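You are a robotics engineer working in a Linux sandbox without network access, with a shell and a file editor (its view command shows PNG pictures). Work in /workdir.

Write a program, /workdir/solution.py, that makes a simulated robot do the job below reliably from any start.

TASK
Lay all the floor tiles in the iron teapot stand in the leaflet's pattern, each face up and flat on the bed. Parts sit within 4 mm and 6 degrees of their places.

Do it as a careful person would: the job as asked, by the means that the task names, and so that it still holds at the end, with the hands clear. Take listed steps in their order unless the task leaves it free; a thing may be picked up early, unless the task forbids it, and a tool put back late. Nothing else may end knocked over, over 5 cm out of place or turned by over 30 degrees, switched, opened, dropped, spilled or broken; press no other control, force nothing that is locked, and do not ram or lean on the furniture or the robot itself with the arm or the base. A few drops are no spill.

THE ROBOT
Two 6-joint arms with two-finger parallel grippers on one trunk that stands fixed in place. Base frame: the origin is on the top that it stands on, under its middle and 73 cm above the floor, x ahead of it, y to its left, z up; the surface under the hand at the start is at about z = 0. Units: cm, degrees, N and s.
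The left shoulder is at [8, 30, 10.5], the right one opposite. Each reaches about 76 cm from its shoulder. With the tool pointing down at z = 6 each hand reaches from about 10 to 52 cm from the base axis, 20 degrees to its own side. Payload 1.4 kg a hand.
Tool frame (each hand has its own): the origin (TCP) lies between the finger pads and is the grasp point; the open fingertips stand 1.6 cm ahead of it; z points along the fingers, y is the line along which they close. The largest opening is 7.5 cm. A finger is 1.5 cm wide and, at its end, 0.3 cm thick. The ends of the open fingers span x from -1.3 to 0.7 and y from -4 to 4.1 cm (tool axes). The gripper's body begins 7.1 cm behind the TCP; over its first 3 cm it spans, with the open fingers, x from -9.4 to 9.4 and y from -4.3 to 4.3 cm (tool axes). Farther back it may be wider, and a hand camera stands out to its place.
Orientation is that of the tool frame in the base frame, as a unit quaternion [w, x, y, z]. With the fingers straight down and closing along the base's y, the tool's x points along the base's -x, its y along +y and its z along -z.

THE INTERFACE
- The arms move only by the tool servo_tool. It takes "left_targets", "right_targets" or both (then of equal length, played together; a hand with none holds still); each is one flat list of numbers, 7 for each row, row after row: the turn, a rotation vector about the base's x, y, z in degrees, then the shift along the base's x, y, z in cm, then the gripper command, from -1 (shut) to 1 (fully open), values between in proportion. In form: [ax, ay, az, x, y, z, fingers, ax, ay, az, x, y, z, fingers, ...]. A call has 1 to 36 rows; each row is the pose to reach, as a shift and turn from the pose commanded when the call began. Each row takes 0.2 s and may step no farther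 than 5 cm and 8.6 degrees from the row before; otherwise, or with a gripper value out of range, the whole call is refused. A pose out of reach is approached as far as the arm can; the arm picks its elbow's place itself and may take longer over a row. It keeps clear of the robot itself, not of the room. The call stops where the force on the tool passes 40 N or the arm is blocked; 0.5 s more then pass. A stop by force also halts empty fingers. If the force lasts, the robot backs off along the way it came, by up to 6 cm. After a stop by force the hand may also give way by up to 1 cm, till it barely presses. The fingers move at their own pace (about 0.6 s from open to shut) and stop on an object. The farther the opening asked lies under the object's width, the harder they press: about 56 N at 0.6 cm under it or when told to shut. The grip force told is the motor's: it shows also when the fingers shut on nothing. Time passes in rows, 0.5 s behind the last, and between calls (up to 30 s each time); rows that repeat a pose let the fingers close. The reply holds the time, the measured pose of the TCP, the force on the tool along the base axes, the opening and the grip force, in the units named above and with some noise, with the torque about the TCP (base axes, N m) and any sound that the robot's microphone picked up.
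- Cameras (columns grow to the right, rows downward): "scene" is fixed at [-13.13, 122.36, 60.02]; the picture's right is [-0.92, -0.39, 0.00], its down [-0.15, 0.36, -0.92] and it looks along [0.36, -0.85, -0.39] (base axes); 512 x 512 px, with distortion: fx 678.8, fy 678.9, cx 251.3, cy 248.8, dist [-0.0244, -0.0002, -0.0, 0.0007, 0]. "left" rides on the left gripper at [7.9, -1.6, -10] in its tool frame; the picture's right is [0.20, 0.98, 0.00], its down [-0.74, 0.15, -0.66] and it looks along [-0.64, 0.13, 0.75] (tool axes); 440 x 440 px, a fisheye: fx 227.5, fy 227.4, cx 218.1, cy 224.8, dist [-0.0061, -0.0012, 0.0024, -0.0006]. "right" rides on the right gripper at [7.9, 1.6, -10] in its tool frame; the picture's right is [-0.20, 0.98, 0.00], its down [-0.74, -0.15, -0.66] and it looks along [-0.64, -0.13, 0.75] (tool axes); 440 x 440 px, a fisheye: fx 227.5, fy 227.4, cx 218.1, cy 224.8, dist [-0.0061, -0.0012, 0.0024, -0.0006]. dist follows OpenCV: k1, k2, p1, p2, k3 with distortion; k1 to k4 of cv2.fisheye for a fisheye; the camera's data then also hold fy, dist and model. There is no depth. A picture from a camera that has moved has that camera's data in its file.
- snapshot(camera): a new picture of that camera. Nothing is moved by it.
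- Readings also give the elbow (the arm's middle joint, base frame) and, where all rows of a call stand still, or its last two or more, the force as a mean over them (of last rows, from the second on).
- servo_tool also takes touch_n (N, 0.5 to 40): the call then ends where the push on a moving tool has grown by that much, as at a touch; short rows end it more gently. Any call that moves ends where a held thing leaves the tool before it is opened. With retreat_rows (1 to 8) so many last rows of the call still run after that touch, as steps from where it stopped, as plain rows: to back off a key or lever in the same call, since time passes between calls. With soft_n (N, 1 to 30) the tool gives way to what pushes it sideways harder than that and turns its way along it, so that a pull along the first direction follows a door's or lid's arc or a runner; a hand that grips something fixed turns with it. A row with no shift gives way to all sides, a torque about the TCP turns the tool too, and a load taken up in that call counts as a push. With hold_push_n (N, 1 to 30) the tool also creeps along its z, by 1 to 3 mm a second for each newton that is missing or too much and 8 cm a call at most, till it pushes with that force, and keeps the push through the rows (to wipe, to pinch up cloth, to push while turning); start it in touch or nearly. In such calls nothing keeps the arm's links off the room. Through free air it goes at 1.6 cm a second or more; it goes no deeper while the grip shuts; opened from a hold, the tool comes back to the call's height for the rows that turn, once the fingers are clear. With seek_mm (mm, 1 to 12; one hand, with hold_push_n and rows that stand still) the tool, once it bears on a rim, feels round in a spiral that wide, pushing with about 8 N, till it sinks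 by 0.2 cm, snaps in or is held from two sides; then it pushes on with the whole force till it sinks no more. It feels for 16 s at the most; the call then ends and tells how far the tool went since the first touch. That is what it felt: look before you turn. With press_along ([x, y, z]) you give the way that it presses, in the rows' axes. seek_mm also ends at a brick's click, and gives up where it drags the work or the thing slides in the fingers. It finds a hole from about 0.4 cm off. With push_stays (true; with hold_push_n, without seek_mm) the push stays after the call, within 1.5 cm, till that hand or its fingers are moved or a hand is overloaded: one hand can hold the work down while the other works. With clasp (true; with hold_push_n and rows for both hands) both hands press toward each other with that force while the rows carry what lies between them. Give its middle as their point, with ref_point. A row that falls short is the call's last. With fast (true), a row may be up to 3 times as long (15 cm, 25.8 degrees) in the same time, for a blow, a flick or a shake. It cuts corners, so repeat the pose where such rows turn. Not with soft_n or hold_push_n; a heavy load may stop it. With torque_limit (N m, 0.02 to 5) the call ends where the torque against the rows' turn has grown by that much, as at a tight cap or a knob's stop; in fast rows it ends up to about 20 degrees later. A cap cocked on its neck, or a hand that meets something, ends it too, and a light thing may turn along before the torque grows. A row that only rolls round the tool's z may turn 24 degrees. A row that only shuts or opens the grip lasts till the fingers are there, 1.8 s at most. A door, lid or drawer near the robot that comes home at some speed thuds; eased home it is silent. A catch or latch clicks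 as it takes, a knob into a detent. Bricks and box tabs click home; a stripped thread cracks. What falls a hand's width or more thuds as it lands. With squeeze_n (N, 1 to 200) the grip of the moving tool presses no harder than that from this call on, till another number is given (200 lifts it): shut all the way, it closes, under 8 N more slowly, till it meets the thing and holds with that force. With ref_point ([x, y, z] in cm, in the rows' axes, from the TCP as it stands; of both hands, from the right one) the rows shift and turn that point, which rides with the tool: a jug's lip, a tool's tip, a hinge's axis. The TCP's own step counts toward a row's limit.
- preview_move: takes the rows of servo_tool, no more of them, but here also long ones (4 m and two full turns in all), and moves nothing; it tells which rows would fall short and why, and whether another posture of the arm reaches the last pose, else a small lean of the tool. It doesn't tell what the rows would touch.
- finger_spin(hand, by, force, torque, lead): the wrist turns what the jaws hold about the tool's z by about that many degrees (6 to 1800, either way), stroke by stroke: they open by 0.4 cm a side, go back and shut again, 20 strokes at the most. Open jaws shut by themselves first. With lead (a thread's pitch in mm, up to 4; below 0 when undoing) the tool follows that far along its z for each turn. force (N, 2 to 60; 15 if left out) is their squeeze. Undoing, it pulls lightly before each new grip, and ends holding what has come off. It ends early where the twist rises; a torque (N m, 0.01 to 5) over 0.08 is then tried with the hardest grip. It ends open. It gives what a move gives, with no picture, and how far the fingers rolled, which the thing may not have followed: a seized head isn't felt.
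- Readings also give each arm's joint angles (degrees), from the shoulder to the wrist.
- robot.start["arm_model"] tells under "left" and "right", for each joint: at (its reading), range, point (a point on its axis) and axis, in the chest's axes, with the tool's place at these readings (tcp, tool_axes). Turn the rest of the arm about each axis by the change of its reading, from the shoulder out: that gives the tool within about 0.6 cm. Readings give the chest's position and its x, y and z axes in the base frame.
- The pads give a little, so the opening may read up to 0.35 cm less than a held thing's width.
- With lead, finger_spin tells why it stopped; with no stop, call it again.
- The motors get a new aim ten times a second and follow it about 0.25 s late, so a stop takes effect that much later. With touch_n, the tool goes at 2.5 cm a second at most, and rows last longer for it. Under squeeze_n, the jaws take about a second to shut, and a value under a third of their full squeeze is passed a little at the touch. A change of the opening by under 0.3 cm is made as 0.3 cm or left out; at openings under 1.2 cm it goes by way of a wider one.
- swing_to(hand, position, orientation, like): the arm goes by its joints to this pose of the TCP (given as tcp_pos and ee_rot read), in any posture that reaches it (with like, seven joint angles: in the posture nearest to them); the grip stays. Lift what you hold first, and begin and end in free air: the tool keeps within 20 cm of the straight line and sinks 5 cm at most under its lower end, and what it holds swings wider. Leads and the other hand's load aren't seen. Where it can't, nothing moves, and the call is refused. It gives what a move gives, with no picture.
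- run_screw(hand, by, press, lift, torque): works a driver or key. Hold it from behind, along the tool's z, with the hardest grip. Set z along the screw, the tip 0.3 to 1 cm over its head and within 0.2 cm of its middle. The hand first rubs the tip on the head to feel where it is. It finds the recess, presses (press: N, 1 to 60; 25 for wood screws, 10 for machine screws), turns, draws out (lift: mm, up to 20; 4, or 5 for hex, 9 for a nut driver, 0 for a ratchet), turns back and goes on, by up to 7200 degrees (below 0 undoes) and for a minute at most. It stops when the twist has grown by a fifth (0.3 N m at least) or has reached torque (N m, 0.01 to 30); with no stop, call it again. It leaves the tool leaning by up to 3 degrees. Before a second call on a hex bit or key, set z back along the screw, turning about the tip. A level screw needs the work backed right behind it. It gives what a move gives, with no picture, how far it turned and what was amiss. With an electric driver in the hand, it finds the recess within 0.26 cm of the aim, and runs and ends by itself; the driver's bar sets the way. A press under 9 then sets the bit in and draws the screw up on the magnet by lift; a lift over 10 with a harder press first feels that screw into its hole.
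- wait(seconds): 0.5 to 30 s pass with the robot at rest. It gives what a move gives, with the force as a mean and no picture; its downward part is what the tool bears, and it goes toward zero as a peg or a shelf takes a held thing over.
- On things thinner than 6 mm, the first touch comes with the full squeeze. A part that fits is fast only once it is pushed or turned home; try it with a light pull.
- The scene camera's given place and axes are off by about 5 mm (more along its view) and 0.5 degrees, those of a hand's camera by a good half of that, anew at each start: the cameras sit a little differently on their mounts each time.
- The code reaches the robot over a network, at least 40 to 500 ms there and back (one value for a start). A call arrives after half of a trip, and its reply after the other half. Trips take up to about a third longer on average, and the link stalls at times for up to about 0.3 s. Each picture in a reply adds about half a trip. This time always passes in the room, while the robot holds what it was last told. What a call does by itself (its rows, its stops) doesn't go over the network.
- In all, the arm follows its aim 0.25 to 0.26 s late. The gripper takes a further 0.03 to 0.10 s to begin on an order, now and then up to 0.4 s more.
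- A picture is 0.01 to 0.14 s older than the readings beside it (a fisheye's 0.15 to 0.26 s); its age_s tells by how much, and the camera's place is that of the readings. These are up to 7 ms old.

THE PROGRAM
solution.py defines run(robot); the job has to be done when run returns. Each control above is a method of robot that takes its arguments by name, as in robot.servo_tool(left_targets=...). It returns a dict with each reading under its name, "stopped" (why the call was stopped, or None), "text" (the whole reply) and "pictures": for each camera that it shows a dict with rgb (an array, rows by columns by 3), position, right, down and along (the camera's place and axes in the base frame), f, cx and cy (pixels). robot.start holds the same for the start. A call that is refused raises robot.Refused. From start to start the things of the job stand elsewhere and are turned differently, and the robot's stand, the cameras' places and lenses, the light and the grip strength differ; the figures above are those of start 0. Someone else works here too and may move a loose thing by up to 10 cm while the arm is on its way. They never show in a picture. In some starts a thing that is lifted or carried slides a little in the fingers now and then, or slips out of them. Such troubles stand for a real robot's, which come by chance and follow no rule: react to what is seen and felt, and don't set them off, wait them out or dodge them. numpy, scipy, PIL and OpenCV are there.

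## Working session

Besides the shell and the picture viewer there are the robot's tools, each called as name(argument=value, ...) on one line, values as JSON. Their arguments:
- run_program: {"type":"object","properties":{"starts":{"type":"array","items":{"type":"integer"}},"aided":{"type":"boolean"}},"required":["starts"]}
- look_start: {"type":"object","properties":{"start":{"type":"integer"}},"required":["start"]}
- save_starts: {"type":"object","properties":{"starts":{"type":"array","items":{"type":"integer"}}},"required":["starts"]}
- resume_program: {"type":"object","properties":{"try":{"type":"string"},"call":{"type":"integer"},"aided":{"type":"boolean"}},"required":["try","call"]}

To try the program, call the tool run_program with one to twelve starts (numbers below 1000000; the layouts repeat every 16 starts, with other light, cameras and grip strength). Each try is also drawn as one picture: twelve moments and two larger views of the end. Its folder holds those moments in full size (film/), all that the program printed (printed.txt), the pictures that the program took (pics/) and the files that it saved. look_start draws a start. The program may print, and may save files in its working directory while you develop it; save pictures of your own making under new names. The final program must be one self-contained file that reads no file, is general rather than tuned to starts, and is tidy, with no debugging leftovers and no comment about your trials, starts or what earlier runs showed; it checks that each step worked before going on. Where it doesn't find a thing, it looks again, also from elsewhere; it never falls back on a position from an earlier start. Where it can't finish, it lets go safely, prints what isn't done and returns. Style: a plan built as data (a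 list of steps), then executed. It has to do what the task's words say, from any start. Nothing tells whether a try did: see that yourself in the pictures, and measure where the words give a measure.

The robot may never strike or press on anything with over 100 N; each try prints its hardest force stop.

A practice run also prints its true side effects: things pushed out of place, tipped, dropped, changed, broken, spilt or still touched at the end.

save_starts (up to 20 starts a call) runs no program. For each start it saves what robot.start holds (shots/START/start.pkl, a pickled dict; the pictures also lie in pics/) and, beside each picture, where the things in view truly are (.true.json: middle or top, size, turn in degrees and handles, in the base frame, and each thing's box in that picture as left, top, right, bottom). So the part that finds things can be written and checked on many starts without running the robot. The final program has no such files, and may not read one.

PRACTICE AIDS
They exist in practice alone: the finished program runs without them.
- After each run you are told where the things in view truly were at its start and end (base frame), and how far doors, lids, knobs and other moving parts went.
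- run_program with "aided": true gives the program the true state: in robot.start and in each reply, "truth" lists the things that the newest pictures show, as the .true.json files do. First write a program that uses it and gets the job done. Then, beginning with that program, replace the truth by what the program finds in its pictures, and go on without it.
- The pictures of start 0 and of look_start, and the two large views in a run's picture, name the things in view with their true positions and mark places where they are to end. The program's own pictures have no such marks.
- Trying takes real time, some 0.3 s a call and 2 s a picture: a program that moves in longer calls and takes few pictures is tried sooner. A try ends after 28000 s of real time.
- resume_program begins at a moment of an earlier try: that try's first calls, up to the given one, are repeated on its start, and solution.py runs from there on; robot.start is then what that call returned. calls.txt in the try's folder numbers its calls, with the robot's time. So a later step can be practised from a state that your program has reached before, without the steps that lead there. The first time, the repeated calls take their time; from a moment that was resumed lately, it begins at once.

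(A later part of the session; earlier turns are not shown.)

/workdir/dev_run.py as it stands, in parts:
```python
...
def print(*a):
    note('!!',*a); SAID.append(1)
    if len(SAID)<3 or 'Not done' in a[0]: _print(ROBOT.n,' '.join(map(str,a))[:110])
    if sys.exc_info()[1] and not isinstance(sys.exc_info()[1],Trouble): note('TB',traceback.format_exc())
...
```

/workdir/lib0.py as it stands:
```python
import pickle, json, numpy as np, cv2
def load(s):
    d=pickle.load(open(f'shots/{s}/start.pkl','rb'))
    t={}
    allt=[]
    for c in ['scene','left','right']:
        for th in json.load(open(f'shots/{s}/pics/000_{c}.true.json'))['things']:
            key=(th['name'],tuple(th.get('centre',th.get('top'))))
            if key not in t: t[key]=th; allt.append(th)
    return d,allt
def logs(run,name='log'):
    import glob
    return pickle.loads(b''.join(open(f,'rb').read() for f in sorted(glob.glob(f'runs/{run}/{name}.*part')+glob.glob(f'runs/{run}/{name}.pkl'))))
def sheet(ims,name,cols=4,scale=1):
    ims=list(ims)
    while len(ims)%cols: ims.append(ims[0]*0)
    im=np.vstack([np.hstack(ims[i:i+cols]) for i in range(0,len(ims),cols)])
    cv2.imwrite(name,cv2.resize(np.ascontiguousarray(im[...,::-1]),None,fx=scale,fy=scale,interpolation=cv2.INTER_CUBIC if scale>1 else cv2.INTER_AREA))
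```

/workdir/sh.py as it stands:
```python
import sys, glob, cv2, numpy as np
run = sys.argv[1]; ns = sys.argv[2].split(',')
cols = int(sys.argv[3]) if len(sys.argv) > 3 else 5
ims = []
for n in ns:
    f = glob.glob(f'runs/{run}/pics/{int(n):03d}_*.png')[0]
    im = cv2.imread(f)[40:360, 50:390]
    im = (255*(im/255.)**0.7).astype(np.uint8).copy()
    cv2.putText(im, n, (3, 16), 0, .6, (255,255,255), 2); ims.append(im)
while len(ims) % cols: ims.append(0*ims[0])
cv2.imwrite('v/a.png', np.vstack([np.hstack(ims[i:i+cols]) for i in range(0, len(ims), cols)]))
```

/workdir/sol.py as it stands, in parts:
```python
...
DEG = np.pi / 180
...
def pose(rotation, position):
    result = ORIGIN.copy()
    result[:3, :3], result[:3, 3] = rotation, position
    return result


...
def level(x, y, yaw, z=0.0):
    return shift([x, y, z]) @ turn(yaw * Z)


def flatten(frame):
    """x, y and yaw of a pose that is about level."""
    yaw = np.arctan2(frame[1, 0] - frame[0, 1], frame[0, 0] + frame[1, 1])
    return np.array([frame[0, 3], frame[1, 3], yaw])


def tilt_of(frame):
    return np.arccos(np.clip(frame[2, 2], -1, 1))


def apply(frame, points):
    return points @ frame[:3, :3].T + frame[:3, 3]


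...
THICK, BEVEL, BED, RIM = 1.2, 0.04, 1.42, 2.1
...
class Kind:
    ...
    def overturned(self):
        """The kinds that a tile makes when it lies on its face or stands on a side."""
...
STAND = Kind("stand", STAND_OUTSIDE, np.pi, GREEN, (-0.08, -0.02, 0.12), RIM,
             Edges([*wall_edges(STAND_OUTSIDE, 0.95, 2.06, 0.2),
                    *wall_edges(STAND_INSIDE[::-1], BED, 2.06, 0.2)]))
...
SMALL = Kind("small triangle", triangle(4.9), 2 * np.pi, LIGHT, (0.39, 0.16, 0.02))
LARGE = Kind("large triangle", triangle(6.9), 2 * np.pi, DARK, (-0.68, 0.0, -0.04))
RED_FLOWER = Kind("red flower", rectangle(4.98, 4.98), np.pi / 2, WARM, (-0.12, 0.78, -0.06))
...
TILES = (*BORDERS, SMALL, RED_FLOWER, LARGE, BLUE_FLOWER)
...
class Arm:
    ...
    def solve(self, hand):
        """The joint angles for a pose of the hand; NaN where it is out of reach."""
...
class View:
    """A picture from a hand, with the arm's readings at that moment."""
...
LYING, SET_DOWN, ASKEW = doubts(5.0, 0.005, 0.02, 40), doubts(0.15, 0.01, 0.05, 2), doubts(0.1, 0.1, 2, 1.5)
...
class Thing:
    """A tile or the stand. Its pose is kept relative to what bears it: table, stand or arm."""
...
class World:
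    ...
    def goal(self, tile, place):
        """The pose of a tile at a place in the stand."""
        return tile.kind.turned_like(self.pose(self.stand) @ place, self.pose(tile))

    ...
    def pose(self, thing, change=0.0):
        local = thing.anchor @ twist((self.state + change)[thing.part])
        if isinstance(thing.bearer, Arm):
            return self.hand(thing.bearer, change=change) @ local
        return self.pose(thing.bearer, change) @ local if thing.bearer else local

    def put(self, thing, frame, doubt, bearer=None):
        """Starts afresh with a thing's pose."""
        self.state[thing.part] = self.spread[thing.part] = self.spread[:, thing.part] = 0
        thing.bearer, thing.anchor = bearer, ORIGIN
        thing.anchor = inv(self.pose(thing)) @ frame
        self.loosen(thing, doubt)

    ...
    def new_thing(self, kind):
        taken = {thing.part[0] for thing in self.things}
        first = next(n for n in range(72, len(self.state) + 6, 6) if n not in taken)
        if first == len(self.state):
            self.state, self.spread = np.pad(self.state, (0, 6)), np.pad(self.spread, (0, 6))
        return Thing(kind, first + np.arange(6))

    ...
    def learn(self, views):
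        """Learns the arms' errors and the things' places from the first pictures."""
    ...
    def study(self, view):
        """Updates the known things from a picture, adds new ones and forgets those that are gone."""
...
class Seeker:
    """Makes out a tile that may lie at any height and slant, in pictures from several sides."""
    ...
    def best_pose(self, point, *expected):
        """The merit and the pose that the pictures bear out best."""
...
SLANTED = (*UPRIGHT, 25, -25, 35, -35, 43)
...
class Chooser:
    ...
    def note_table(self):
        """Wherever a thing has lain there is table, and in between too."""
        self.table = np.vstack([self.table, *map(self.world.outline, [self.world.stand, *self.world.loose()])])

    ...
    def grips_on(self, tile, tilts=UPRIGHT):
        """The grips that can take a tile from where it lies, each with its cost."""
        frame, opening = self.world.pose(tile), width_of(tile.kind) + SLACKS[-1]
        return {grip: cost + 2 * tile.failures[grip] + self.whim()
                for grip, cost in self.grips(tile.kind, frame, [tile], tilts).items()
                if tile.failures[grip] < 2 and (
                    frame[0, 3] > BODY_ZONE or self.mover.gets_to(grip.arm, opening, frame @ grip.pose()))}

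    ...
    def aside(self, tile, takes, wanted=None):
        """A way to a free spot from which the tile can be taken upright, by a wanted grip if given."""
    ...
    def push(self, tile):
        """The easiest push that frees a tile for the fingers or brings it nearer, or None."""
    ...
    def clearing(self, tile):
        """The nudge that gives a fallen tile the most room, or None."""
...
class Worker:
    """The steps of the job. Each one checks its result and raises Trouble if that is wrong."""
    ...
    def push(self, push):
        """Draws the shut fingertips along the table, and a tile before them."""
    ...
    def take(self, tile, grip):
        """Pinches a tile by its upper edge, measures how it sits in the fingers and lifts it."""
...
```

```bash
cd /workdir && cat runs/042_start306/pics/417_left.json | head -c 900; echo; python3 - <<'E'
import json, numpy as np
np.set_printoptions(precision=2,suppress=True)
R=np.array([[0.20,0.98,0],[-0.74,0.15,-0.66],[-0.64,0.13,0.75]]).T
for n in (357,367,372,384,387,390,393,397,400,405,417,429,441,452,461):
    d=json.load(open(f'runs/042_start306/pics/{n}_left.json'))
    C=np.array([d['right'],d['down'],d['along']]).T; H=C@np.linalg.inv(R)
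    print(n, np.array(d['position'])-H@[7.9,-1.6,-10], H[:,2], H[:,1])
E
cat src/60_motion.py
```

```text
{"position": [51.84, 22.81, 13.36], "right": [-0.8256, -0.1993, -0.5279], "down": [-0.4397, 0.8135, 0.3805], "along": [0.3536, 0.5463, -0.7593], "f": 227.5, "cx": 218.1, "cy": 224.8, "fy": 227.4, "dist": [-0.0061, -0.0012, 0.0024, -0.0006], "model": "fisheye", "age_s": 0.183}
357 [63.15 27.33  8.27] [ 0.39 -0.01 -0.92] [-0.91  0.13 -0.39]
367 [58.37 28.79  6.96] [ 0.37 -0.01 -0.93] [-0.92  0.15 -0.37]
372 [57.56 29.37 12.39] [ 0.41 -0.01 -0.91] [ 0.01  1.   -0.  ]
384 [45.37 15.67  7.5 ] [ 0.03 -0.01 -1.  ] [ 0.35  0.94 -0.  ]
387 [56.52 28.48 12.2 ] [ 0.39 -0.01 -0.92] [0.04 1.   0.01]
390 [54.85 31.96  9.54] [ 0.35  0.02 -0.94] [-0.87  0.39 -0.32]
393 [54.74 25.53 10.48] [ 0.38 -0.02 -0.93] [0.88 0.32 0.35]
397 [52.15 28.75 13.69] [ 0.59 -0.   -0.81] [0.04 1.   0.03]
400 [50.35 32.07 12.36] [ 0.58  0.01 -0.82] [-0.75  0.39 -0.53]
405 [55.74 29.87  7.37] [ 0.56 -0.14 -0.82] [-0.82  0.01 -0.57]
417 [56.62 29.47  3.38] [ 0.56 -0.12 -0.82] [-0.83 -0.   -0.56]
429 [54.86 29.69  5.99] [ 0.49 -0.3  -0.82] [-0.85  0.02 -0.52]
441 [56.54 29.67  2.65] [ 0.53 -0.32 -0.79] [-0.83  0.01 -0.56]
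452 [55.7  29.44  7.18] [ 0.54 -0.11 -0.83] [-0.84  0.01 -0.55]
461 [56.54 29.4   2.91] [ 0.55 -0.12 -0.83] [-0.83  0.01 -0.56]

# ------------------------------------------------------------------------------------ moving

TRAVEL_HEIGHT, BY_FOOT = 5.2, 15
ELBOW_ROOM = 29.3  # what a folded arm needs to turn round
DETOURS = [(34, 6), (26, 6), (21, 7), (18.5, 12), (17.3, 12), (26, 16)]  # the wrist's reach, the tips' height
# The arm as chains of balls: link, first and last centre in the link's frame, radius.
BALLS = [(0, (0, 0, 0), (0, 0, 26.4), 4.0), (1, (-5.8, 0, 1.4), (0, 0, 25.2), 3.8),
         (2, (0, -0.7, 0), (0, 0.7, 0), 3.6), (3, (0, 0, 0), (-6.6, 0, 0), 3.5),
         (4, (4.5, 0, 15), (4.5, 0, 11), 3.5), (4, (-7.8, -1.6, 11.2), (-7.8, 1.6, 11.2), 1.8),
         (4, (-1, 3, 9.6), (8.2, 3, 9.6), 1.4), (4, (-1, -3, 9.6), (8.2, -3, 9.6), 1.4)]


def chain(first, last, radius):
    """Rows of centre and radius of balls that overlap along a line."""
    centres = np.linspace(first, last, int(norm(np.subtract(last, first)) / radius) + 2)
    return np.c_[centres, np.full(len(centres), radius)]


TRUNK = np.vstack([chain(*POLE, 2.5), chain((0, 0, 4), (0, 0, 8), 4.0), [0, 0, 1, 5.4],
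                   *(chain((6, y, 1), (6, y, 6), 4.2) for y in (30, -30)),
                   *(chain((6, y - 7, 1), (6, y + 7, 1), 4.9) for y in (30, -30))])


def above(arm, hand):
    """The pose over this one in which a hand travels; higher far out, where the arm sags."""
    out = (hand[:3, 3] - arm.base) * [1, 1, 0]
    far = max(0, norm(out) - 42)
    return shift(max(TRAVEL_HEIGHT + 0.06 * far - hand[2, 3], 2) * Z - 0.025 * far * unit(out)) @ hand


class Mover:
    """Moves the hands to true poses, clear of everything that is known."""

    def __init__(self, world):
        self.world = world

    def joints_for(self, arm, target):
        """The joint angles that truly bring a hand to the pose, or None."""
        q = arm.solve(target)
        for _ in range(3):
            if not np.isnan(q).any():
                q = arm.solve(target @ inv(self.world.hand(arm, q)) @ arm.hand(q))
        return q if within_range(q) else None

    def balls(self, arm, q):
        links = self.world.links(arm, q)
        return np.vstack([chain(*apply(links[link], np.array(ends)), radius)
                          for link, *ends, radius in BALLS])

    def gauge(self, arm, ignore=(), from_robot=0.0):
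        """A function of joint angles and opening that tells how much room the arm has to spare."""
        world, other = self.world, arm.other
        round_ones = np.vstack([TRUNK, self.balls(other, other.parked) + [0, 0, 0, 1.1]])
        round_ones[:, 3] += from_robot
        solids = [(np.array([[0, 0, 1, 0]]), 0.1)]
        load = [apply(inv(world.hand(arm)) @ world.pose(tile), tile.kind.corners)
                for tile in world.tiles if tile.bearer is arm and tile not in ignore]
        for thing in world.things:
            if thing not in ignore and thing.bearer is not arm:
                shapes = STAND_SOLIDS if thing.kind is STAND else [thing.kind.solid]
                solids += [(planes @ inv(world.pose(thing)), 0.15) for planes in shapes]
        if world.leaflet is not None:
            bases = apply(inv(world.leaflet), np.array([arm.base, other.base]))
            wall = np.array([[0, -1, 0, max(*LEAFLET[:, 1], *bases[:, 1] + ELBOW_ROOM)]])
            solids += [(planes @ inv(world.leaflet), 0.6) for planes in (faces(LEAFLET), wall)]

        def room(q, opening):
            if q is None:
                return -np.inf
            cuts = np.hstack([finger_cuts(opening, side) for side in (1, -1)])
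            tips = np.vstack([*cuts, *(cuts[1:] + cuts[:-1]) / 2, *load])
            tips, own = apply(world.hand(arm, q), tips), self.balls(arm, q)
            balls = np.vstack([own[4:] + [0, 0, 0, 0.7], np.c_[tips, 0 * tips[:, 0]]])
            centres, radii = balls[:, :3], balls[:, 3]
            by_robot = (norm(round_ones[:, None, :3] - centres, axis=2) - round_ones[:, 3:] - radii).min()
            by_things = min((outside(planes, centres) - radii).min() - margin for planes, margin in solids)
            by_upper_arm = norm(tips[:, None] - own[:6, :3], axis=2).min() - 6
            return min(by_robot, 2 * by_robot, by_things, by_upper_arm, 2 * arm.own_room(q))
        return room

    def sweep(self, arm, start, end):
        """Joint angles along the way between two postures, the fingertips changing height evenly."""
        way = np.linspace(start, end, int(abs(end - start).sum() / (2.5 * DEG)) + 2)
        heights = np.array([arm.hand(q)[2, 3] for q in way])
        humps = heights - np.linspace(heights[0], heights[-1], len(way))
        return np.array([q + self.by_shoulder(arm, q, hump) for q, hump in zip(way, humps)])

    def follow(self, arm, way):
        """Plays as few of these closely spaced postures as the limit on a row allows."""
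        rows, hands = [arm.aim], [arm.hand(q) for q in way]
        for hand, ahead in zip(hands, hands[1:]):
            step = untwist(inv(rows[-1]) @ ahead)
            if norm(step[:3]) > 3.5 or norm(step[3:]) > 8 * DEG:
                rows.append(hand)
        arm.play(rows[1:] + [hands[-1]] * 3)

    @staticmethod
    def stopovers(arm, q):
        """Postures that lead to q from nearer the arm's foot."""
        hand, out = arm.hand(q), (arm.hand(q)[:3, 3] - arm.base) * [1, 1, 0]
        return [*(arm.posture(q[0], reach, up, roll=q[5]) for reach, up in DETOURS),
                *(arm.solve(shift(min(reach - norm(out), 0) * (unit(out) - 0.3 * Z)) @ hand)
                  for reach in (50, 46))]

    def ways(self, arm, start, end):
        """Ways between two postures: by the joints, by stopovers, and lastly in a straight line."""
        for stops in [(), *filter(within_range, zip(self.stopovers(arm, start), self.stopovers(arm, end)))]:
            yield np.vstack([self.sweep(arm, *ends) for ends in zip([start, *stops], [*stops, end])])
        straight = [arm.solve(hand) for hand in between(arm.hand(start), arm.hand(end), 1.0, 2.5 * DEG)]
        if within_range(straight):
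            yield np.array(straight)

    def routes(self, arm, end):
        """The ways to a posture that have room: the simplest first, the tight ones last."""
        start, gauge, tight = arm.commanded(), self.gauge(arm), {}

        def room(q):
            return gauge(q + stiction(q) * SHOULDER, min(max(arm.grip, arm.opening), OPEN))
        enough = min(0.3, room(start) - 0.3, room(end) - 0.3)
        for way in self.ways(arm, start, end):
            least = min(map(room, way))
            if least >= enough:
                yield way
            elif least >= -0.5:
                tight[-least] = way
        yield from map(tight.get, sorted(tight))

    def gets_to(self, arm, opening, *hands):
        """Whether a hand can come down to the first of these poses and pass through the others.

        The other arm is parked and the fingers are set to the opening, for the robot to judge by.
        """
        self.park(arm.other)
        if arm.grip != opening:
            arm.set_fingers(opening)
        try:
            end, *onward = (self.reach(arm, hand) for hand in (above(arm, hands[0]), *hands))
        except NoWay:
            return False
        onward = [*rocking(onward[0])[:2], *onward]
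        return not all(arm.balks_at(way, *onward) for way in islice(self.routes(arm, end), 2))

    def swing(self, arm, end):
        for way in self.routes(arm, end):
            if not arm.balks_at(way):
                return self.follow(arm, way)
        raise NoWay(f"the {arm.name} arm has no free way")

    def reach(self, arm, target):
        q = self.joints_for(arm, target)
        if q is None:
            raise NoWay(f"a pose is out of the {arm.name} arm's reach")
        return q

    def travel(self, arm, target):
        """Brings a hand to a pose in free air, with the other arm out of the way."""
        self.park(arm.other)
        self.swing(arm, self.reach(arm, target))

    def park(self, arm):
        if not arm.is_parked:
            self.rise(arm)
            try:
                self.swing(arm, arm.parked)
            except NoWay:
                self.regain(arm)
                self.swing(arm, arm.parked)

    def find_aim(self, arm, q):
        """Learns where the motors really aim, from where the hand comes to rest in free air."""
        for _ in range(2):
            arm.rock(q)
            arm.aim, arm.adrift = arm.hand(arm.joints), False

    def regain(self, arm):
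        """Takes charge again of an arm that fell short of its aim or is boxed in."""
        if arm.overbent:  # its elbow has snapped through the straight
            q = np.maximum(arm.commanded(), JOINT_LOW + 6 * DEG * np.eye(6)[2])
            arm.find_way(q + self.by_shoulder(arm, q, arm.hand(q)[2, 3] - 12))
        ahead = arm.posture(0, 28, 12)
        try:
            self.swing(arm, ahead)
        except NoWay:
            arm.find_way(ahead)
        self.find_aim(arm, ahead)

    def glide(self, arm, end, pace=1.0):
        """Moves the commanded pose straight to its end, by the pace in each row."""
        arm.play(between(arm.aim, end, pace, 5 * DEG) + [end] * 2)

    def trail(self, arm, way):
        """Follows joint angles closely, by leading each moving joint by what it will trail."""
        lead = 0.8 * stiction(arm.joints) * np.clip((way[-1] - arm.joints) / (0.3 * DEG), -1, 1)
        arm.play([arm.hand(q + lead) for q in [*way, way[-1]]])

    def by_shoulder(self, arm, q, down):
        """The turn of the shoulder that lowers a hand by so much."""
        return SHOULDER * down / (apart(arm.hand(q), shift(arm.base)) - SHOULDER_OUT)

    def lowered(self, arm, q, down):
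        """The posture with the hand so much lower: by the shoulder alone, unless close to its foot."""
        hand = arm.hand(q)
        if apart(hand, shift(arm.base)) < BY_FOOT:
            return arm.solve(shift(-down * Z) @ hand)
        return q + self.by_shoulder(arm, q, down)

    def sink(self, arm, down):
        """Lowers a hand till it is borne. Friction holds the joints that take no part in this."""
        start = arm.commanded() + stiction(arm.joints) * SHOULDER
        arm.play([arm.hand(self.lowered(arm, start, part)) for part in np.linspace(0, down, 5)])
        q = self.lowered(arm, start, down)
        for _ in range(5):
            before = arm.joints[1]
            q[1] = before + 1.3 * stiction(q)[1] + 0.45 * DEG
            arm.play([arm.hand(q)])
            if arm.joints[1] - before < 0.15 * DEG:
                return

    def alight(self, arm, target):
        """Sets a hand, or what it holds, gently down on the table."""
        q = self.lowered(arm, self.reach(arm, target), -1.6)
        self.glide(arm, arm.hand(q))
        arm.rock(q)
        self.sink(arm, 2.2)
        arm.play([arm.hand(arm.joints - 0.1 * stiction(arm.joints) * SHOULDER)])

    def unload(self, arm):
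        """Raises a hand just off what bears it."""
        start, q = arm.joints, arm.commanded()
        for lead in np.arange(0.7, 2.0, 0.13):
            q[1] = (start - lead * stiction(start) - self.by_shoulder(arm, start, 0.2))[1]
            arm.play([arm.hand(q)])
            if (arm.hand(arm.joints) - arm.hand(start))[2, 3] > 0.2:
                return

    def slide(self, arm, frame, goal):
        """Moves a frame that rides with a hand sideways to its goal; friction holds the height."""
        q, riding = arm.joints, inv(self.world.hand(arm)) @ frame

        def miss(change):
            return flatten(inv(goal) @ self.world.hand(arm, arm.joints + change @ SIDEWAYS) @ riding)
        for gain in (1.0, 0.8, 0.8):
            left = miss(np.zeros(3))
            if norm(left * [1, 1, 4]) < 0.05:
                return
            q = q - gain * solve(slope(miss, 3), left) @ SIDEWAYS
            arm.rock(q, (1, 0, 0, 1, 1, 1))

    def shove(self, arm, stroke):
        """Moves a hand along a stroke against something heavy, leading it by ever more."""
        start, along = self.world.hand(arm), unit(stroke)
        for _ in range(35):
            gone = (self.world.hand(arm) - start)[:3, 3] @ along
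            if gone > norm(stroke) or apart(arm.aim, arm.hand(arm.joints)) > 12:
                return
            q = self.reach(arm, shift((gone + 0.6) * along - 0.03 * Z) @ start)
            arm.play([arm.hand(arm.commanded() + q - arm.joints)])

    def lift_off(self, arm):
        """Lifts a hand, at first by the shoulder alone, to the height at which it travels."""
        q = self.joints_for(arm, above(arm, self.world.hand(arm)))
        start = arm.joints - stiction(arm.joints) * SHOULDER
        arm.play([arm.hand(self.lowered(arm, start, -up)) for up in (0, 0, 0.3, 0.6, 0.9, 1.2, 1.2)])
        self.glide(arm, arm.hand(start - self.by_shoulder(arm, start, 4.5) if q is None
                                 else q - stiction(q) * SHOULDER))

    def rise(self, arm):
        """Lifts a hand if it is low. One that has fallen short may first have to step aside."""
        hand = self.world.hand(arm)
        if hand[2, 3] > TRAVEL_HEIGHT - 0.7:
            return
        if arm.adrift and arm.balks_at([self.lowered(arm, arm.joints, -2)]):
            room = self.gauge(arm, self.world.tiles)
            steps = [self.joints_for(arm, shift([x, y, 1]) @ hand) for x, y in product((1.2, -1.2), repeat=2)]
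            self.glide(arm, arm.hand(max(arm.joints, *steps, key=lambda q: room(q, arm.opening))))
        self.lift_off(arm)

    def settle(self, arm, q, across, up, limit=0.55):
        """Brings a hand to rest within these distances of a posture, if friction allows."""
        self.glide(arm, arm.hand(q))
        miss = np.zeros(6)
        for leniency in np.linspace(1, 2, 8):
            arm.rock(q)
            before, miss = miss, untwist(inv(arm.aim) @ arm.hand(arm.joints))
            if min(norm(before[:3]), norm(miss[:3])) > limit:
                arm.adrift = True
                raise Trouble(f"the {arm.name} hand doesn't get to its place")
            arm.aim = arm.aim @ twist(miss * 0.7 / max(1, norm(miss[:3]) / 0.5))
            if norm(miss[:2]) < leniency * across and abs(miss[2]) < leniency * up:
                return
```

save_starts(starts=[306])

```text
shots/306: start.pkl, pics/000_scene.true.json, pics/000_right.true.json, pics/000_left.true.json
```

```bash
cd /workdir && sed -n '/^class Arm/,$p' src/30_arm.py | head -120; sed -n '/^class View/,/def place/p' src/40_vision.py; cat t6.py sk3.py
```

```text
class Arm:
    """One arm as its motors know it: kinematics, readings and the pose last commanded."""

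    def __init__(self, robot, name, side):
        self.robot, self.name, self.side, self.other = robot, name, side, None
        self.base = np.array([6.0, 30.0 * side, 10.49])
        self.read(robot.start)
        self.aim, self.adrift = self.hand(self.joints), False
        self.grip, self.parked = OPEN, self.posture(-60 * DEG, 17, 12)
        picture = robot.start["pictures"][name]
        axes = Rotation.from_matrix(np.array([picture[axis] for axis in ("right", "down", "along")]).T)
        self.mount = inv(self.aim) @ pose(axes.as_matrix(), picture["position"])

    def links(self, q):
        """The frames of the shoulder, the elbow, the two wrist joints and the hand."""
        shoulder = (shift(self.base) @ turn(-self.side * q[0] * Z) @ shift(SHOULDER_OUT * X)
                    @ turn(q[1] * Y))
        elbow = shoulder @ shift(UPPER_ARM * Z) @ turn((q[2] - FOREARM_BEND) * Y)
        pitch = elbow @ shift(FOREARM * Z) @ turn((q[3] + FOREARM_BEND) * Y)
        wrist = pitch @ shift(WRIST * Z)
        hand = (wrist @ turn(self.side * (np.pi / 2 - q[4]) * X) @ turn(-self.side * q[5] * Z)
                @ WRIST_TO_HAND)
        return np.array([shoulder, elbow, pitch, wrist, hand])

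    def hand(self, q):
        return self.links(q)[-1]

    def solve(self, hand):
        """The joint angles for a pose of the hand; NaN where it is out of reach."""
        wrist = hand @ inv(WRIST_TO_HAND)
        x, y, z = wrist[:3, 3] - self.base
        heading = np.arctan2(y, x)
        local = turn(-heading * Z) @ wrist
        pitch = np.arctan2(local[0, 2], local[2, 2]) % (2 * np.pi)
        out, up = np.hypot(x, y) - SHOULDER_OUT - WRIST * np.sin(pitch), z - WRIST * np.cos(pitch)
        cosine = (out ** 2 + up ** 2 - UPPER_ARM ** 2 - FOREARM ** 2) / (2 * UPPER_ARM * FOREARM)
        if abs(cosine) > 1:
            return np.full(6, np.nan)
        bend = np.arccos(cosine)
        lift = np.arctan2(out, up) - np.arctan2(FOREARM * np.sin(bend), UPPER_ARM + FOREARM * cosine)
        return np.array([-self.side * heading, lift, bend + FOREARM_BEND,
                         pitch - lift - bend - FOREARM_BEND,
                         np.pi / 2 + self.side * np.arcsin(np.clip(local[1, 2], -1, 1)),
                         -self.side * np.arctan2(local[1, 0], local[1, 1])])

    def posture(self, heading, out, up, tilt=0.0, roll=0.0):
        """Joint angles by the first joint's angle, the wrist's reach and the fingertips' height."""
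        hand = level(*self.base[:2], -self.side * heading) @ shift([out, 0, up + 17.83])
        q = self.solve(hand @ turn((np.pi - tilt) * Y) @ WRIST_TO_HAND)
        return np.r_[q[:5], roll]

    def own_room(self, q):
        """How much nearer the camera and the wrist may come to the upper arm."""
        shoulder, _, _, wrist, hand = self.links(q)
        camera = (inv(shoulder) @ hand @ self.mount)[:2, 3]
        return min(norm(camera) - 7.3, apart(wrist, shift(self.base)) + 0.4 * max(hand[2, 3], 6) - 20.4)

    def read(self, reply):
        """Takes the joint angles from a reply, refined by its finer reading of the position."""
        q = np.delete(reply[f"{self.name}_joint angles"], 2) * DEG

        def tcp(change):
            return (self.hand(q + change) @ inv(TCP_TO_HAND))[:3, 3]
        rates = slope(tcp, 6)
        miss = reply[f"{self.name}_tcp_pos"] - tcp(0)
        self.joints = q + rates.T @ solve(rates @ rates.T + 400 * np.eye(3), miss)
        self.opening, self.clock = reply[f"{self.name}_gripper_width"], reply["t"]

    @property
    def overbent(self):
        return self.joints[2] < FOREARM_BEND

    @property
    def is_parked(self):
        return abs(self.joints - self.parked).max() < 3 * DEG

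    def commanded(self):
        q = self.solve(self.aim)
        return self.joints if np.isnan(q).any() else q

    def drive(self):
        """Which way each joint is being driven, from -1 to 1."""
        return np.clip((self.commanded() - self.joints) / stiction(self.joints), -1, 1) ** 3

    def targets(self, hands):
        """Poses of the hand as rows for servo_tool."""
        start, turned, rows = self.aim @ inv(TCP_TO_HAND), np.zeros(3), []
        for hand in hands:
            tcp = hand @ inv(TCP_TO_HAND)
            least = untwist(tcp @ inv(start))[3:] / DEG
            turned = least - 360 * unit(least) * (norm(least - turned) > 180)
            rows += [*turned, *(tcp - start)[:3, 3], 2 * self.grip / OPEN - 1]
        return {f"{self.name}_targets": [float(value) for value in rows]}

    def balks_at(self, way, *onward):
        """Whether the robot, as it stands, would keep the arm from a way in order to spare itself."""
        hands = map(self.hand, [*way[::len(way) // 24 + 1], way[-1], *onward])
        try:
            return "would meet" in self.robot.preview_move(**self.targets(hands))["text"]
        except self.robot.Refused:
            return False

    def play(self, hands, **options):
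        """Takes the hand through these poses."""
        hands = [hand for ends in zip([self.aim, *hands], hands)
                 for hand in between(*ends, 4.7, 8.5 * DEG)]
        for part in (hands[first:first + 36] for first in range(0, len(hands), 36)):
            try:
                reply = self.robot.servo_tool(**self.targets(part), **options)
            except self.robot.Refused as refusal:
                raise Trouble(f"the {self.name} arm refused to move: {refusal}") from refusal
            was_overbent = self.overbent
            self.read(reply)
            self.aim = part[-1]
            if reply["stopped"]:  # both arms now aim at where they are
                self.other.read(reply)
                self.other.aim = self.other.hand(self.other.joints)
            if reply["stopped"] or "out of reach" in reply["text"] or self.overbent > was_overbent:
                self.aim, self.adrift = self.hand(self.joints), not reply["stopped"] or self.overbent
                raise Trouble(f"the {self.name} arm stopped: {reply['stopped'] or 'it fell short'}")
class View:
    """A picture from a hand, with the arm's readings at that moment."""

    def __init__(self, arm, lens, rgb):
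        self.arm, self.joints, self.drive, self.opening = arm, arm.joints, arm.drive(), arm.opening
        self.lens, self.rgb = lens, rgb.astype(np.float32)
        self.grain = np.median(norm(np.diff(self.rgb, axis=1), axis=2)[lens.clear[:, 1:] > 0])
        self.camera = self.clear = self.tone = self.colours = None

    def place(self, camera, mount, leaflet):
# restore world before look n
from t1 import *
import pickle
KINDS={k.name:k for k in (STAND,*TILES,*(o for t in TILES for o in list(t.overturned())[::-1]))}
_c={}
def data(run):
    if run not in _c: _c.clear(); _c[run]=(logs(run),logs(run,'looks'))
    return _c[run]
def restore(run,n):
    L,K=data(run); d=K[n]; k=Worker(Fake(L[0][2])); w=k.world
    w.state,w.spread,w.leaflet=d['state'].copy(),d['spread'].copy(),d['leaflet']
    for a,s,l in zip(w.arms,d['arms'],d['last']): a.joints,a.aim,a.opening,a.grip=s; w.last_joints[a]=l
    w.things=[Thing(KINDS[t[0]],t[1],None,t[3],t[4],None,t[5]) for t in d['things']]
    A={a.name:a for a in w.arms}
    for t,s in zip(w.things,d['things']): t.bearer=A[s[2]] if s[2] in A else None if s[2] is None else w.things[s[2]]
    a=A[d['arm']]; v=View(a,w.lenses[a],L[n][2]['pictures'][a.name]['rgb']); k.choose.note_table(); w.counted=True
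    return k,w,v
def moves(run):
    "per servo call: n, arm name, commanded joints, measured joints"
    L=data(run)[0]; r=Fake(L[0][2]); arms=[Arm(r,'left',1),Arm(r,'right',-1)]; out={}
    for n,(name,kw,rep,_) in enumerate(L):
        for a in arms:
            k=a.name+'_targets'
            if k in kw and name=='servo_tool' and 'stopped' in rep:
                row=np.array(kw[k][-7:]); t=a.aim@inv(TCP_TO_HAND); a.read(rep)
                a.aim=pose(turn(row[:3]*DEG)[:3,:3]@t[:3,:3],t[:3,3]+row[3:6])@TCP_TO_HAND
                out[n]=(a,a.commanded(),a.joints,rep)
                if rep['stopped'] or 'out of reach' in rep['text']: a.aim=a.hand(a.joints)
    return out
from sk import *
for run in sys.argv[1:]:
    T=open(f'runs/{run}/trace.txt').read().split('\n')
    for i,l in enumerate(T):
        if ' search_near [' in l and 'best_pose' in T[i+1]:
            n,m=int(l.split()[0]),int(T[i+1].split()[0]); p=np.array(l.split('[')[1][:-1].split(),float); kind=[k for k in TILES if T[i+1].split('best_pose ')[1].startswith(k.name)][0]
            k,w,V=views_of(run,[j for j in data(run)[1] if n<j<=m]); w.things=[t for t in w.things if t.kind.proper is not kind or t.bearer or t.trust>4 or apart(w.pose(t),shift(p))>9]
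            out=[Seeker(w,w.new_thing(way),V).best_pose(p) for way in (kind,*kind.overturned())]; b=int(np.argmax([o[0] for o in out])); F=out[b][1]
            print(run[1:3],run[9:],m,kind.name[:5],' '.join('%.2f'%o[0] for o in out),'>',b,*F[:3,3].round(1),'t%.0f'%(tilt_of(F)/DEG),'| was',*[x.split('merit ')[1][:4] for x in T[i+1:i+1+len(out)]],flush=True)
```

```bash
cd /workdir && sed -n 1,14p t1.py; cat > rp.py <<'E'
# replay a clean run's pictures
from sol import *
import json, glob, pickle, cv2, sys
np.set_printoptions(precision=2,suppress=True,linewidth=200)
class Fake:
    class Refused(Exception): pass
    def __init__(s,st): s.start=st
    def preview_move(s,**k): return {'text':''}
def numbers(run): return sorted(int(f.split('/')[-1].split('_')[0]) for f in glob.glob(f'runs/{run}/pics/*.png') if '/000_' not in f)
def view(w,run,n,opening=7.5):
    f=glob.glob(f'runs/{run}/pics/{n:03d}_*.png')[0]; a=w.arms['right' in f.split('/')[-1]]; d=json.load(open(f[:-3]+'json'))
    C=pose(Rotation.from_matrix(np.array([d['right'],d['down'],d['along']]).T).as_matrix(),d['position'])
    a.aim=C@inv(a.mount); a.joints=a.solve(a.aim); a.opening=opening
    return View(a,w.lenses[a],cv2.imread(f)[...,::-1])
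def desc(w,t): return f'{t.kind.name} {flatten(w.pose(t))/[1,1,DEG]} {t.trust}'
def surveyed(run):
    k=Worker(Fake(pickle.load(open(f'shots/{run.split("start")[1]}/start.pkl','rb')))); w=k.world
    w.learn([view(w,run,n) for n in numbers(run)[:20]]); return k
E
cat > a60.py <<'E'
from rp import *
run='042_start306'; k=surveyed(run); w=k.world
print([desc(w,t) for t in w.things])
for n in numbers(run)[20:]:
    if n>384: break
    v=view(w,run,n,7.5 if n<=80 or n>=372 or n==281 else 0); w.study(v)
    if n==80: w.counted=True; k.choose.note_table()
print([desc(w,t) for t in w.things])
for t in w.things: t.seen_in=None
KI={id(x):x.name for x in (STAND,*TILES)}
pickle.dump(dict(state=w.state,spread=w.spread,leaflet=w.leaflet,table=k.choose.table,things=[(t.kind.name,t.part,None,t.anchor,t.trust,t.nearest) for t in w.things]),open('w306.pkl','wb'))
E
time python3 a60.py
```

```text
import os; os.environ['OMP_NUM_THREADS']='1'; os.environ['OPENBLAS_NUM_THREADS']='1'
from sol import *
from lib0 import *
import sys,time
np.set_printoptions(precision=2,suppress=True,linewidth=200)
class Fake:
    def __init__(s,start): s.start=start
    def preview_move(s,**k): return {'text':''}
def overlay(w,v,sc=2):
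    im=cv2.resize(v.rgb.astype(np.uint8),None,fx=sc,fy=sc,interpolation=cv2.INTER_CUBIC)
    for t in w.things:
        P=apply(inv(v.camera)@w.pose(t),t.kind.border)
        for p in v.lens.project(P)[P[:,2]>0]: cv2.circle(im,tuple(int(x) for x in ((p+.5)*sc-.5)*16),14,(0,255,0) if t.seen_in is v else (255,0,255),-1,cv2.LINE_AA,4)
    for p in v.lens.project(apply(inv(w.mount(v.arm)),FINGER_EDGES.points)) if v.opening>7.3 else []: cv2.circle(im,tuple(int(x) for x in ((p+.5)*sc-.5)*16),10,(255,255,0),-1,cv2.LINE_AA,4)
['stand [40.95 16.82 45.65] 20', 'large triangle [33.33 46.78 13.96] 7', 'long border [31.12 22.12 43.62] 10', 'small triangle [ 78.01  23.34 -15.67] 4', 'large triangle [ 17.35  25.47 146.9 ] 5', 'short border [ 27.29 -21.9   23.62] 10', 'small triangle [  16.05    1.33 -150.7 ] 7', 'red flower [21.35 -5.36 27.73] 9', 'large triangle [48.97 59.73 16.01] 7', 'large triangle [-1.06 15.06 71.94] 3', 'small triangle [ 16.55 -21.51  28.38] 5', 'long border [54.26 15.01 44.74] 5', 'short border [ 43.44  39.94 136.85] 3', 'red flower [76.74 41.52 22.85] 5', 'small triangle [ 58.48  36.96 121.36] 2']
['stand [40.97 16.85 45.64] 33', 'large triangle [33.29 46.75 14.13] 13', 'long border [31.04 22.12 43.47] 21', 'large triangle [ 17.34  25.47 146.89] 10', 'short border [ 27.3  -21.88  23.61] 10', 'small triangle [  16.06    1.36 -150.7 ] 8', 'red flower [21.36 -5.33 27.74] 10', 'large triangle [48.86 59.66 16.06] 7', 'large triangle [-1.02 15.06 71.95] 3', 'small triangle [ 16.56 -21.48  28.38] 5', 'short border [ 43.39  39.92 136.77] 12', 'large triangle [34.49 39.91 16.43] 4', 'small triangle [39.66 35.   92.85] 9', 'long border [61.34 15.5  43.98] 5']
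real	2m23.530s
user	2m48.170s
sys	0m1.993s
```

```bash
cd /workdir && sed -i '1a import os; os.environ["OMP_NUM_THREADS"]=os.environ["OPENBLAS_NUM_THREADS"]="1"' rp.py && cat > a61.py <<'E'
from rp import *
run='042_start306'
KINDS={k.name:k for k in (STAND,*TILES)}
def world():
    k=Worker(Fake(pickle.load(open('shots/306/start.pkl','rb')))); w=k.world; d=pickle.load(open('w306.pkl','rb'))
    w.state,w.spread,w.leaflet,k.choose.table=d['state'],d['spread'],d['leaflet'],d['table']
    w.things=[Thing(KINDS[t[0]],t[1],None,t[3],t[4],None,t[5]) for t in d['things']]; w.counted=True
    return k,w
if __name__=='__main__':
  for g in sys.argv[1:]:
    k,w=world(); V=[view(w,run,int(n)) for n in g.split(',')]
    for v in V: w.study(v)
    for way in (SMALL,*SMALL.overturned()):
        s=Seeker(w,w.new_thing(way),V); m,F=s.best_pose(np.array([58,27,1.2]))
        print(g[:3],way.name,way.roof,'%.2f'%m,flatten(F)/[1,1,DEG],'z %.2f low %.2f tilt %.0f'%(F[2,3],apply(F,way.corners)[:,2].min(),tilt_of(F)/DEG),F[2,:3],flush=True)
E
(python3 a61.py 387,390,393,397,400 > o1.txt &  python3 a61.py 470,473,476,479,482 488,491,494,497,500 > o2.txt; wait); cat o1.txt o2.txt; python3 sh.py 042_start306 387,390,393,397,400,470,473,476,479,482
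```

```text
387 small triangle (1, 1, 1) 0.75 [  56.09   28.52 -152.73] z 0.49 low -0.78 tilt 32 [ 0.53 -0.02  0.85]
387 small triangle on its face (1, 1, 1) 0.51 [  56.03   26.91 -110.4 ] z 0.37 low -0.39 tilt 34 [ 0.47 -0.31  0.82]
387 small triangle on its edge (0, 1, 0) 0.84 [ 57.33  28.33 -92.71] z 0.03 low -0.66 tilt 35 [0.15 0.55 0.82]
387 small triangle on its edge (2, 1, 0) 0.81 [56.88 28.9  78.27] z 0.24 low -0.19 tilt 28 [-0.09 -0.47  0.88]
470 small triangle (1, 1, 1) 0.69 [  58.61   27.24 -109.1 ] z 0.40 low -0.77 tilt 33 [ 0.53 -0.11  0.84]
470 small triangle on its face (1, 1, 1) 0.36 [ 57.97  26.56 -88.07] z 0.00 low 0.00 tilt 0 [0. 0. 1.]
470 small triangle on its edge (0, 1, 0) 0.92 [58.31 27.32 80.69] z -0.10 low -0.17 tilt 2 [-0.02 -0.02  1.  ]
470 small triangle on its edge (2, 1, 0) 0.65 [57.25 28.26 30.9 ] z -0.16 low -0.70 tilt 18 [-0.27  0.14  0.95]
488 small triangle (1, 1, 1) 0.73 [  58.31   27.15 -116.59] z 0.47 low -0.47 tilt 28 [ 0.45 -0.13  0.88]
488 small triangle on its face (1, 1, 1) 0.40 [ 57.6   27.09 -95.84] z -0.08 low -0.68 tilt 31 [ 0.04 -0.51  0.86]
488 small triangle on its edge (0, 1, 0) 0.89 [ 58.22  27.28 -99.7 ] z -0.02 low -0.04 tilt 0 [0.01 0.   1.  ]
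488 small triangle on its edge (2, 1, 0) 0.71 [57.14 28.35 32.49] z -0.07 low -0.60 tilt 17 [-0.27  0.11  0.96]
```

View /workdir/v/a.png

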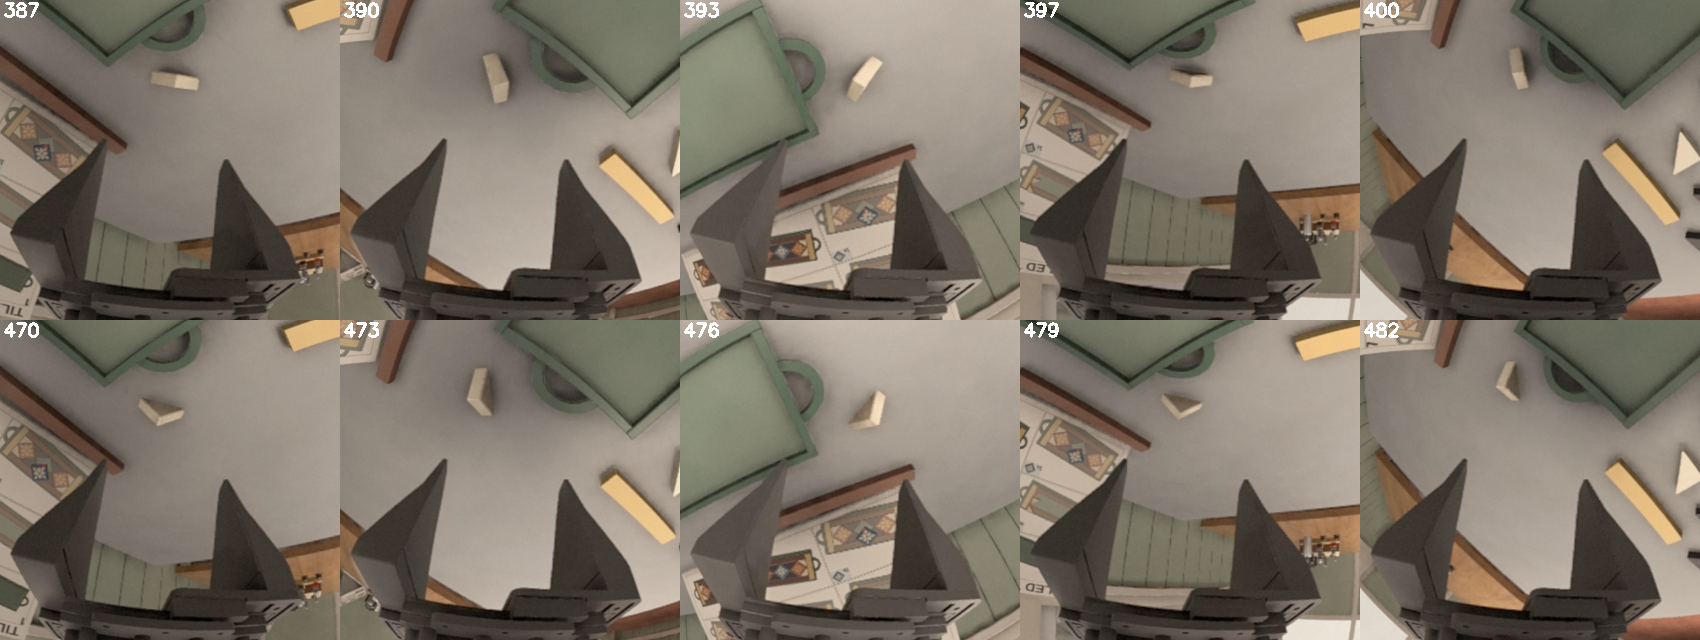

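```bash
cd /workdir && cat ed.py; cat > a62.py <<'E'
from a61 import *
import time
k,w=world()
for way in list(SMALL.overturned())+list(RED_FLOWER.overturned())+list(LARGE.overturned())[:2]:
  for x,yaw in ((58.2,80),(58.2,10),(66,80)):
    t=w.new_thing(way); w.put(t,level(x,29.3 if way.proper is not SMALL else 27.3,yaw*DEG),SET_DOWN); t.trust=3; t.back=int(way.height>THICK); w.things.append(t); t0=time.time()
    g=k.choose.grips_on(t,SLANTED); c=k.choose.aside(t,g); n=k.choose.clearing(t); p=k.choose.push(t)
    print(way.name,way.roof,x,yaw,'grips',sorted({x.tilt for x in g}),'carry',c and (c.take.tilt,c.goal[:2,3]),'nudge',n and n.stroke,'push',p and (p.stroke,p.manner[1:]),'%.0fs'%(time.time()-t0),flush=True)
    w.things.remove(t)
E
python3 a62.py
```

```text
def sub(f,*pairs):
    import glob
    f=glob.glob(f'/workdir/src/{f}*')[0] if isinstance(f,int) else f; s=open(f).read()
    for a,b in zip(pairs[::2],pairs[1::2]):
        assert s.count(a)==1,(f,s.count(a),a[:80]); s=s.replace(a,b)
    open(f,'w').write(s)
def cut(f,a,b,new):
    "replace from a up to (not including) b"
    import glob
    f=glob.glob(f'/workdir/src/{f}*')[0] if isinstance(f,int) else f; s=open(f).read(); assert s.count(a)==1,(f,s.count(a),a); i=s.index(a); j=s.index(b,i+1) if b else len(s)
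    open(f,'w').write(s[:i]+new+s[j:])Traceback (most recent call last):
  File "/workdir/a62.py", line 7, in <module>
    g=k.choose.grips_on(t,SLANTED); c=k.choose.aside(t,g); n=k.choose.clearing(t); p=k.choose.push(t)
                                                                                     ~~~~~~~~~~~~~^^^
  File "/workdir/sol.py", line 1901, in push
    return next((push for _, push in sorted(found, key=itemgetter(0))
                 if self.mover.gets_to(push.arm, 0, push.start, shift(push.stroke) @ push.start)), None)
  File "/workdir/sol.py", line 1902, in <genexpr>
    if self.mover.gets_to(push.arm, 0, push.start, shift(push.stroke) @ push.start)), None)
       ~~~~~~~~~~~~~~~~~~^^^^^^^^^^^^^^^^^^^^^^^^^^^^^^^^^^^^^^^^^^^^^^^^^^^^^^^^^^
  File "/workdir/sol.py", line 1473, in gets_to
    self.park(arm.other)
    ~~~~~~~~~^^^^^^^^^^^
  File "/workdir/sol.py", line 1504, in park
    self.swing(arm, arm.parked)
    ~~~~~~~~~~^^^^^^^^^^^^^^^^^
  File "/workdir/sol.py", line 1486, in swing
    return self.follow(arm, way)
           ~~~~~~~~~~~^^^^^^^^^^
  File "/workdir/sol.py", line 1435, in follow
    arm.play(rows[1:] + [hands[-1]] * 3)
    ~~~~~~~~^^^^^^^^^^^^^^^^^^^^^^^^^^^^
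  File "/workdir/sol.py", line 459, in play
    reply = self.robot.servo_tool(**self.targets(part), **options)
            ^^^^^^^^^^^^^^^^^^^^^
AttributeError: 'Fake' object has no attribute 'servo_tool'
```

```bash
cd /workdir && sed -i 's/^k,w=world()/k,w=world(); Mover.gets_to=lambda *a:True/' a62.py && timeout 550 python3 a62.py
```

```text
small triangle on its face (1, 1, 1) 58.2 80 grips [] carry None nudge None push (array([-3.54,  3.54,  0.  ]), (20, 85)) 5s
small triangle on its face (1, 1, 1) 58.2 10 grips [25, 35] carry (25, array([34.81, 32.5 ])) nudge None push (array([-1.91,  4.62,  0.  ]), (20, 0)) 4s
small triangle on its face (1, 1, 1) 66 80 grips [] carry None nudge None push (array([-5.,  0.,  0.]), (35, 85)) 4s
small triangle on its edge (0, 1, 0) 58.2 80 grips [] carry None nudge None push (array([-3.54,  3.54,  0.  ]), (20, 85)) 6s
small triangle on its edge (0, 1, 0) 58.2 10 grips [25, 35] carry (25, array([32.31, 30.  ])) nudge None push (array([-3.54,  3.54,  0.  ]), (20, 85)) 5s
small triangle on its edge (0, 1, 0) 66 80 grips [] carry None nudge None push (array([-5.,  0.,  0.]), (35, 85)) 5s
small triangle on its edge (2, 1, 0) 58.2 80 grips [] carry None nudge None push (array([-3.54,  3.54,  0.  ]), (20, 85)) 5s
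small triangle on its edge (2, 1, 0) 58.2 10 grips [25, 35] carry (25, array([34.81, 32.5 ])) nudge [ 0.74  0.13 -0.  ] push (array([-3.54,  3.54,  0.  ]), (20, 85)) 5s
small triangle on its edge (2, 1, 0) 66 80 grips [] carry None nudge None push (array([-5.,  0.,  0.]), (35, 85)) 5s
red flower on its face (1, 1, 1) 58.2 80 grips [25, 35] carry (25, array([32.31, 32.5 ])) nudge [ 0.94 -0.16 -0.  ] push (array([-3.54,  3.54,  0.  ]), (20, 85)) 4s
red flower on its face (1, 1, 1) 58.2 10 grips [25, 35] carry (25, array([32.31, 32.5 ])) nudge [ 0.74  0.13 -0.  ] push (array([-3.54,  3.54,  0.  ]), (20, 85)) 5s
red flower on its face (1, 1, 1) 66 80 grips [35] carry (35, array([32.31, 32.5 ])) nudge None push (array([-5.,  0.,  0.]), (35, 85)) 5s
red flower on its edge (1, 1, 1) 58.2 80 grips [] carry None nudge None push (array([-3.54,  3.54,  0.  ]), (20, 85)) 6s
red flower on its edge (1, 1, 1) 58.2 10 grips [25, 35, 43] carry (25, array([32.31, 30.  ])) nudge [ 0.74  0.13 -0.  ] push (array([-3.54,  3.54,  0.  ]), (20, 85)) 5s
red flower on its edge (1, 1, 1) 66 80 grips [] carry None nudge None push (array([-5.,  0.,  0.]), (35, 85)) 5s
large triangle on its face (1, 1, 1) 58.2 80 grips [] carry None nudge None push (array([-4.62,  1.91,  0.  ]), (20, 85)) 5s
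large triangle on its face (1, 1, 1) 58.2 10 grips [25, 35] carry (25, array([32.31, 32.5 ])) nudge None push (array([-3.54,  3.54,  0.  ]), (20, 85)) 5s
large triangle on its face (1, 1, 1) 66 80 grips [] carry None nudge None push (array([-5.,  0.,  0.]), (35, 85)) 5s
large triangle on its edge (0, 1, 0) 58.2 80 grips [] carry None nudge None push (array([-3.54,  3.54,  0.  ]), (20, 85)) 5s
large triangle on its edge (0, 1, 0) 58.2 10 grips [25, 35, 43] carry (25, array([32.31, 30.  ])) nudge [ 0.74  0.13 -0.  ] push (array([-3.54,  3.54,  0.  ]), (20, 85)) 5s
large triangle on its edge (0, 1, 0) 66 80 grips [] carry None nudge None push (array([-5.,  0.,  0.]), (35, 85)) 3s
```

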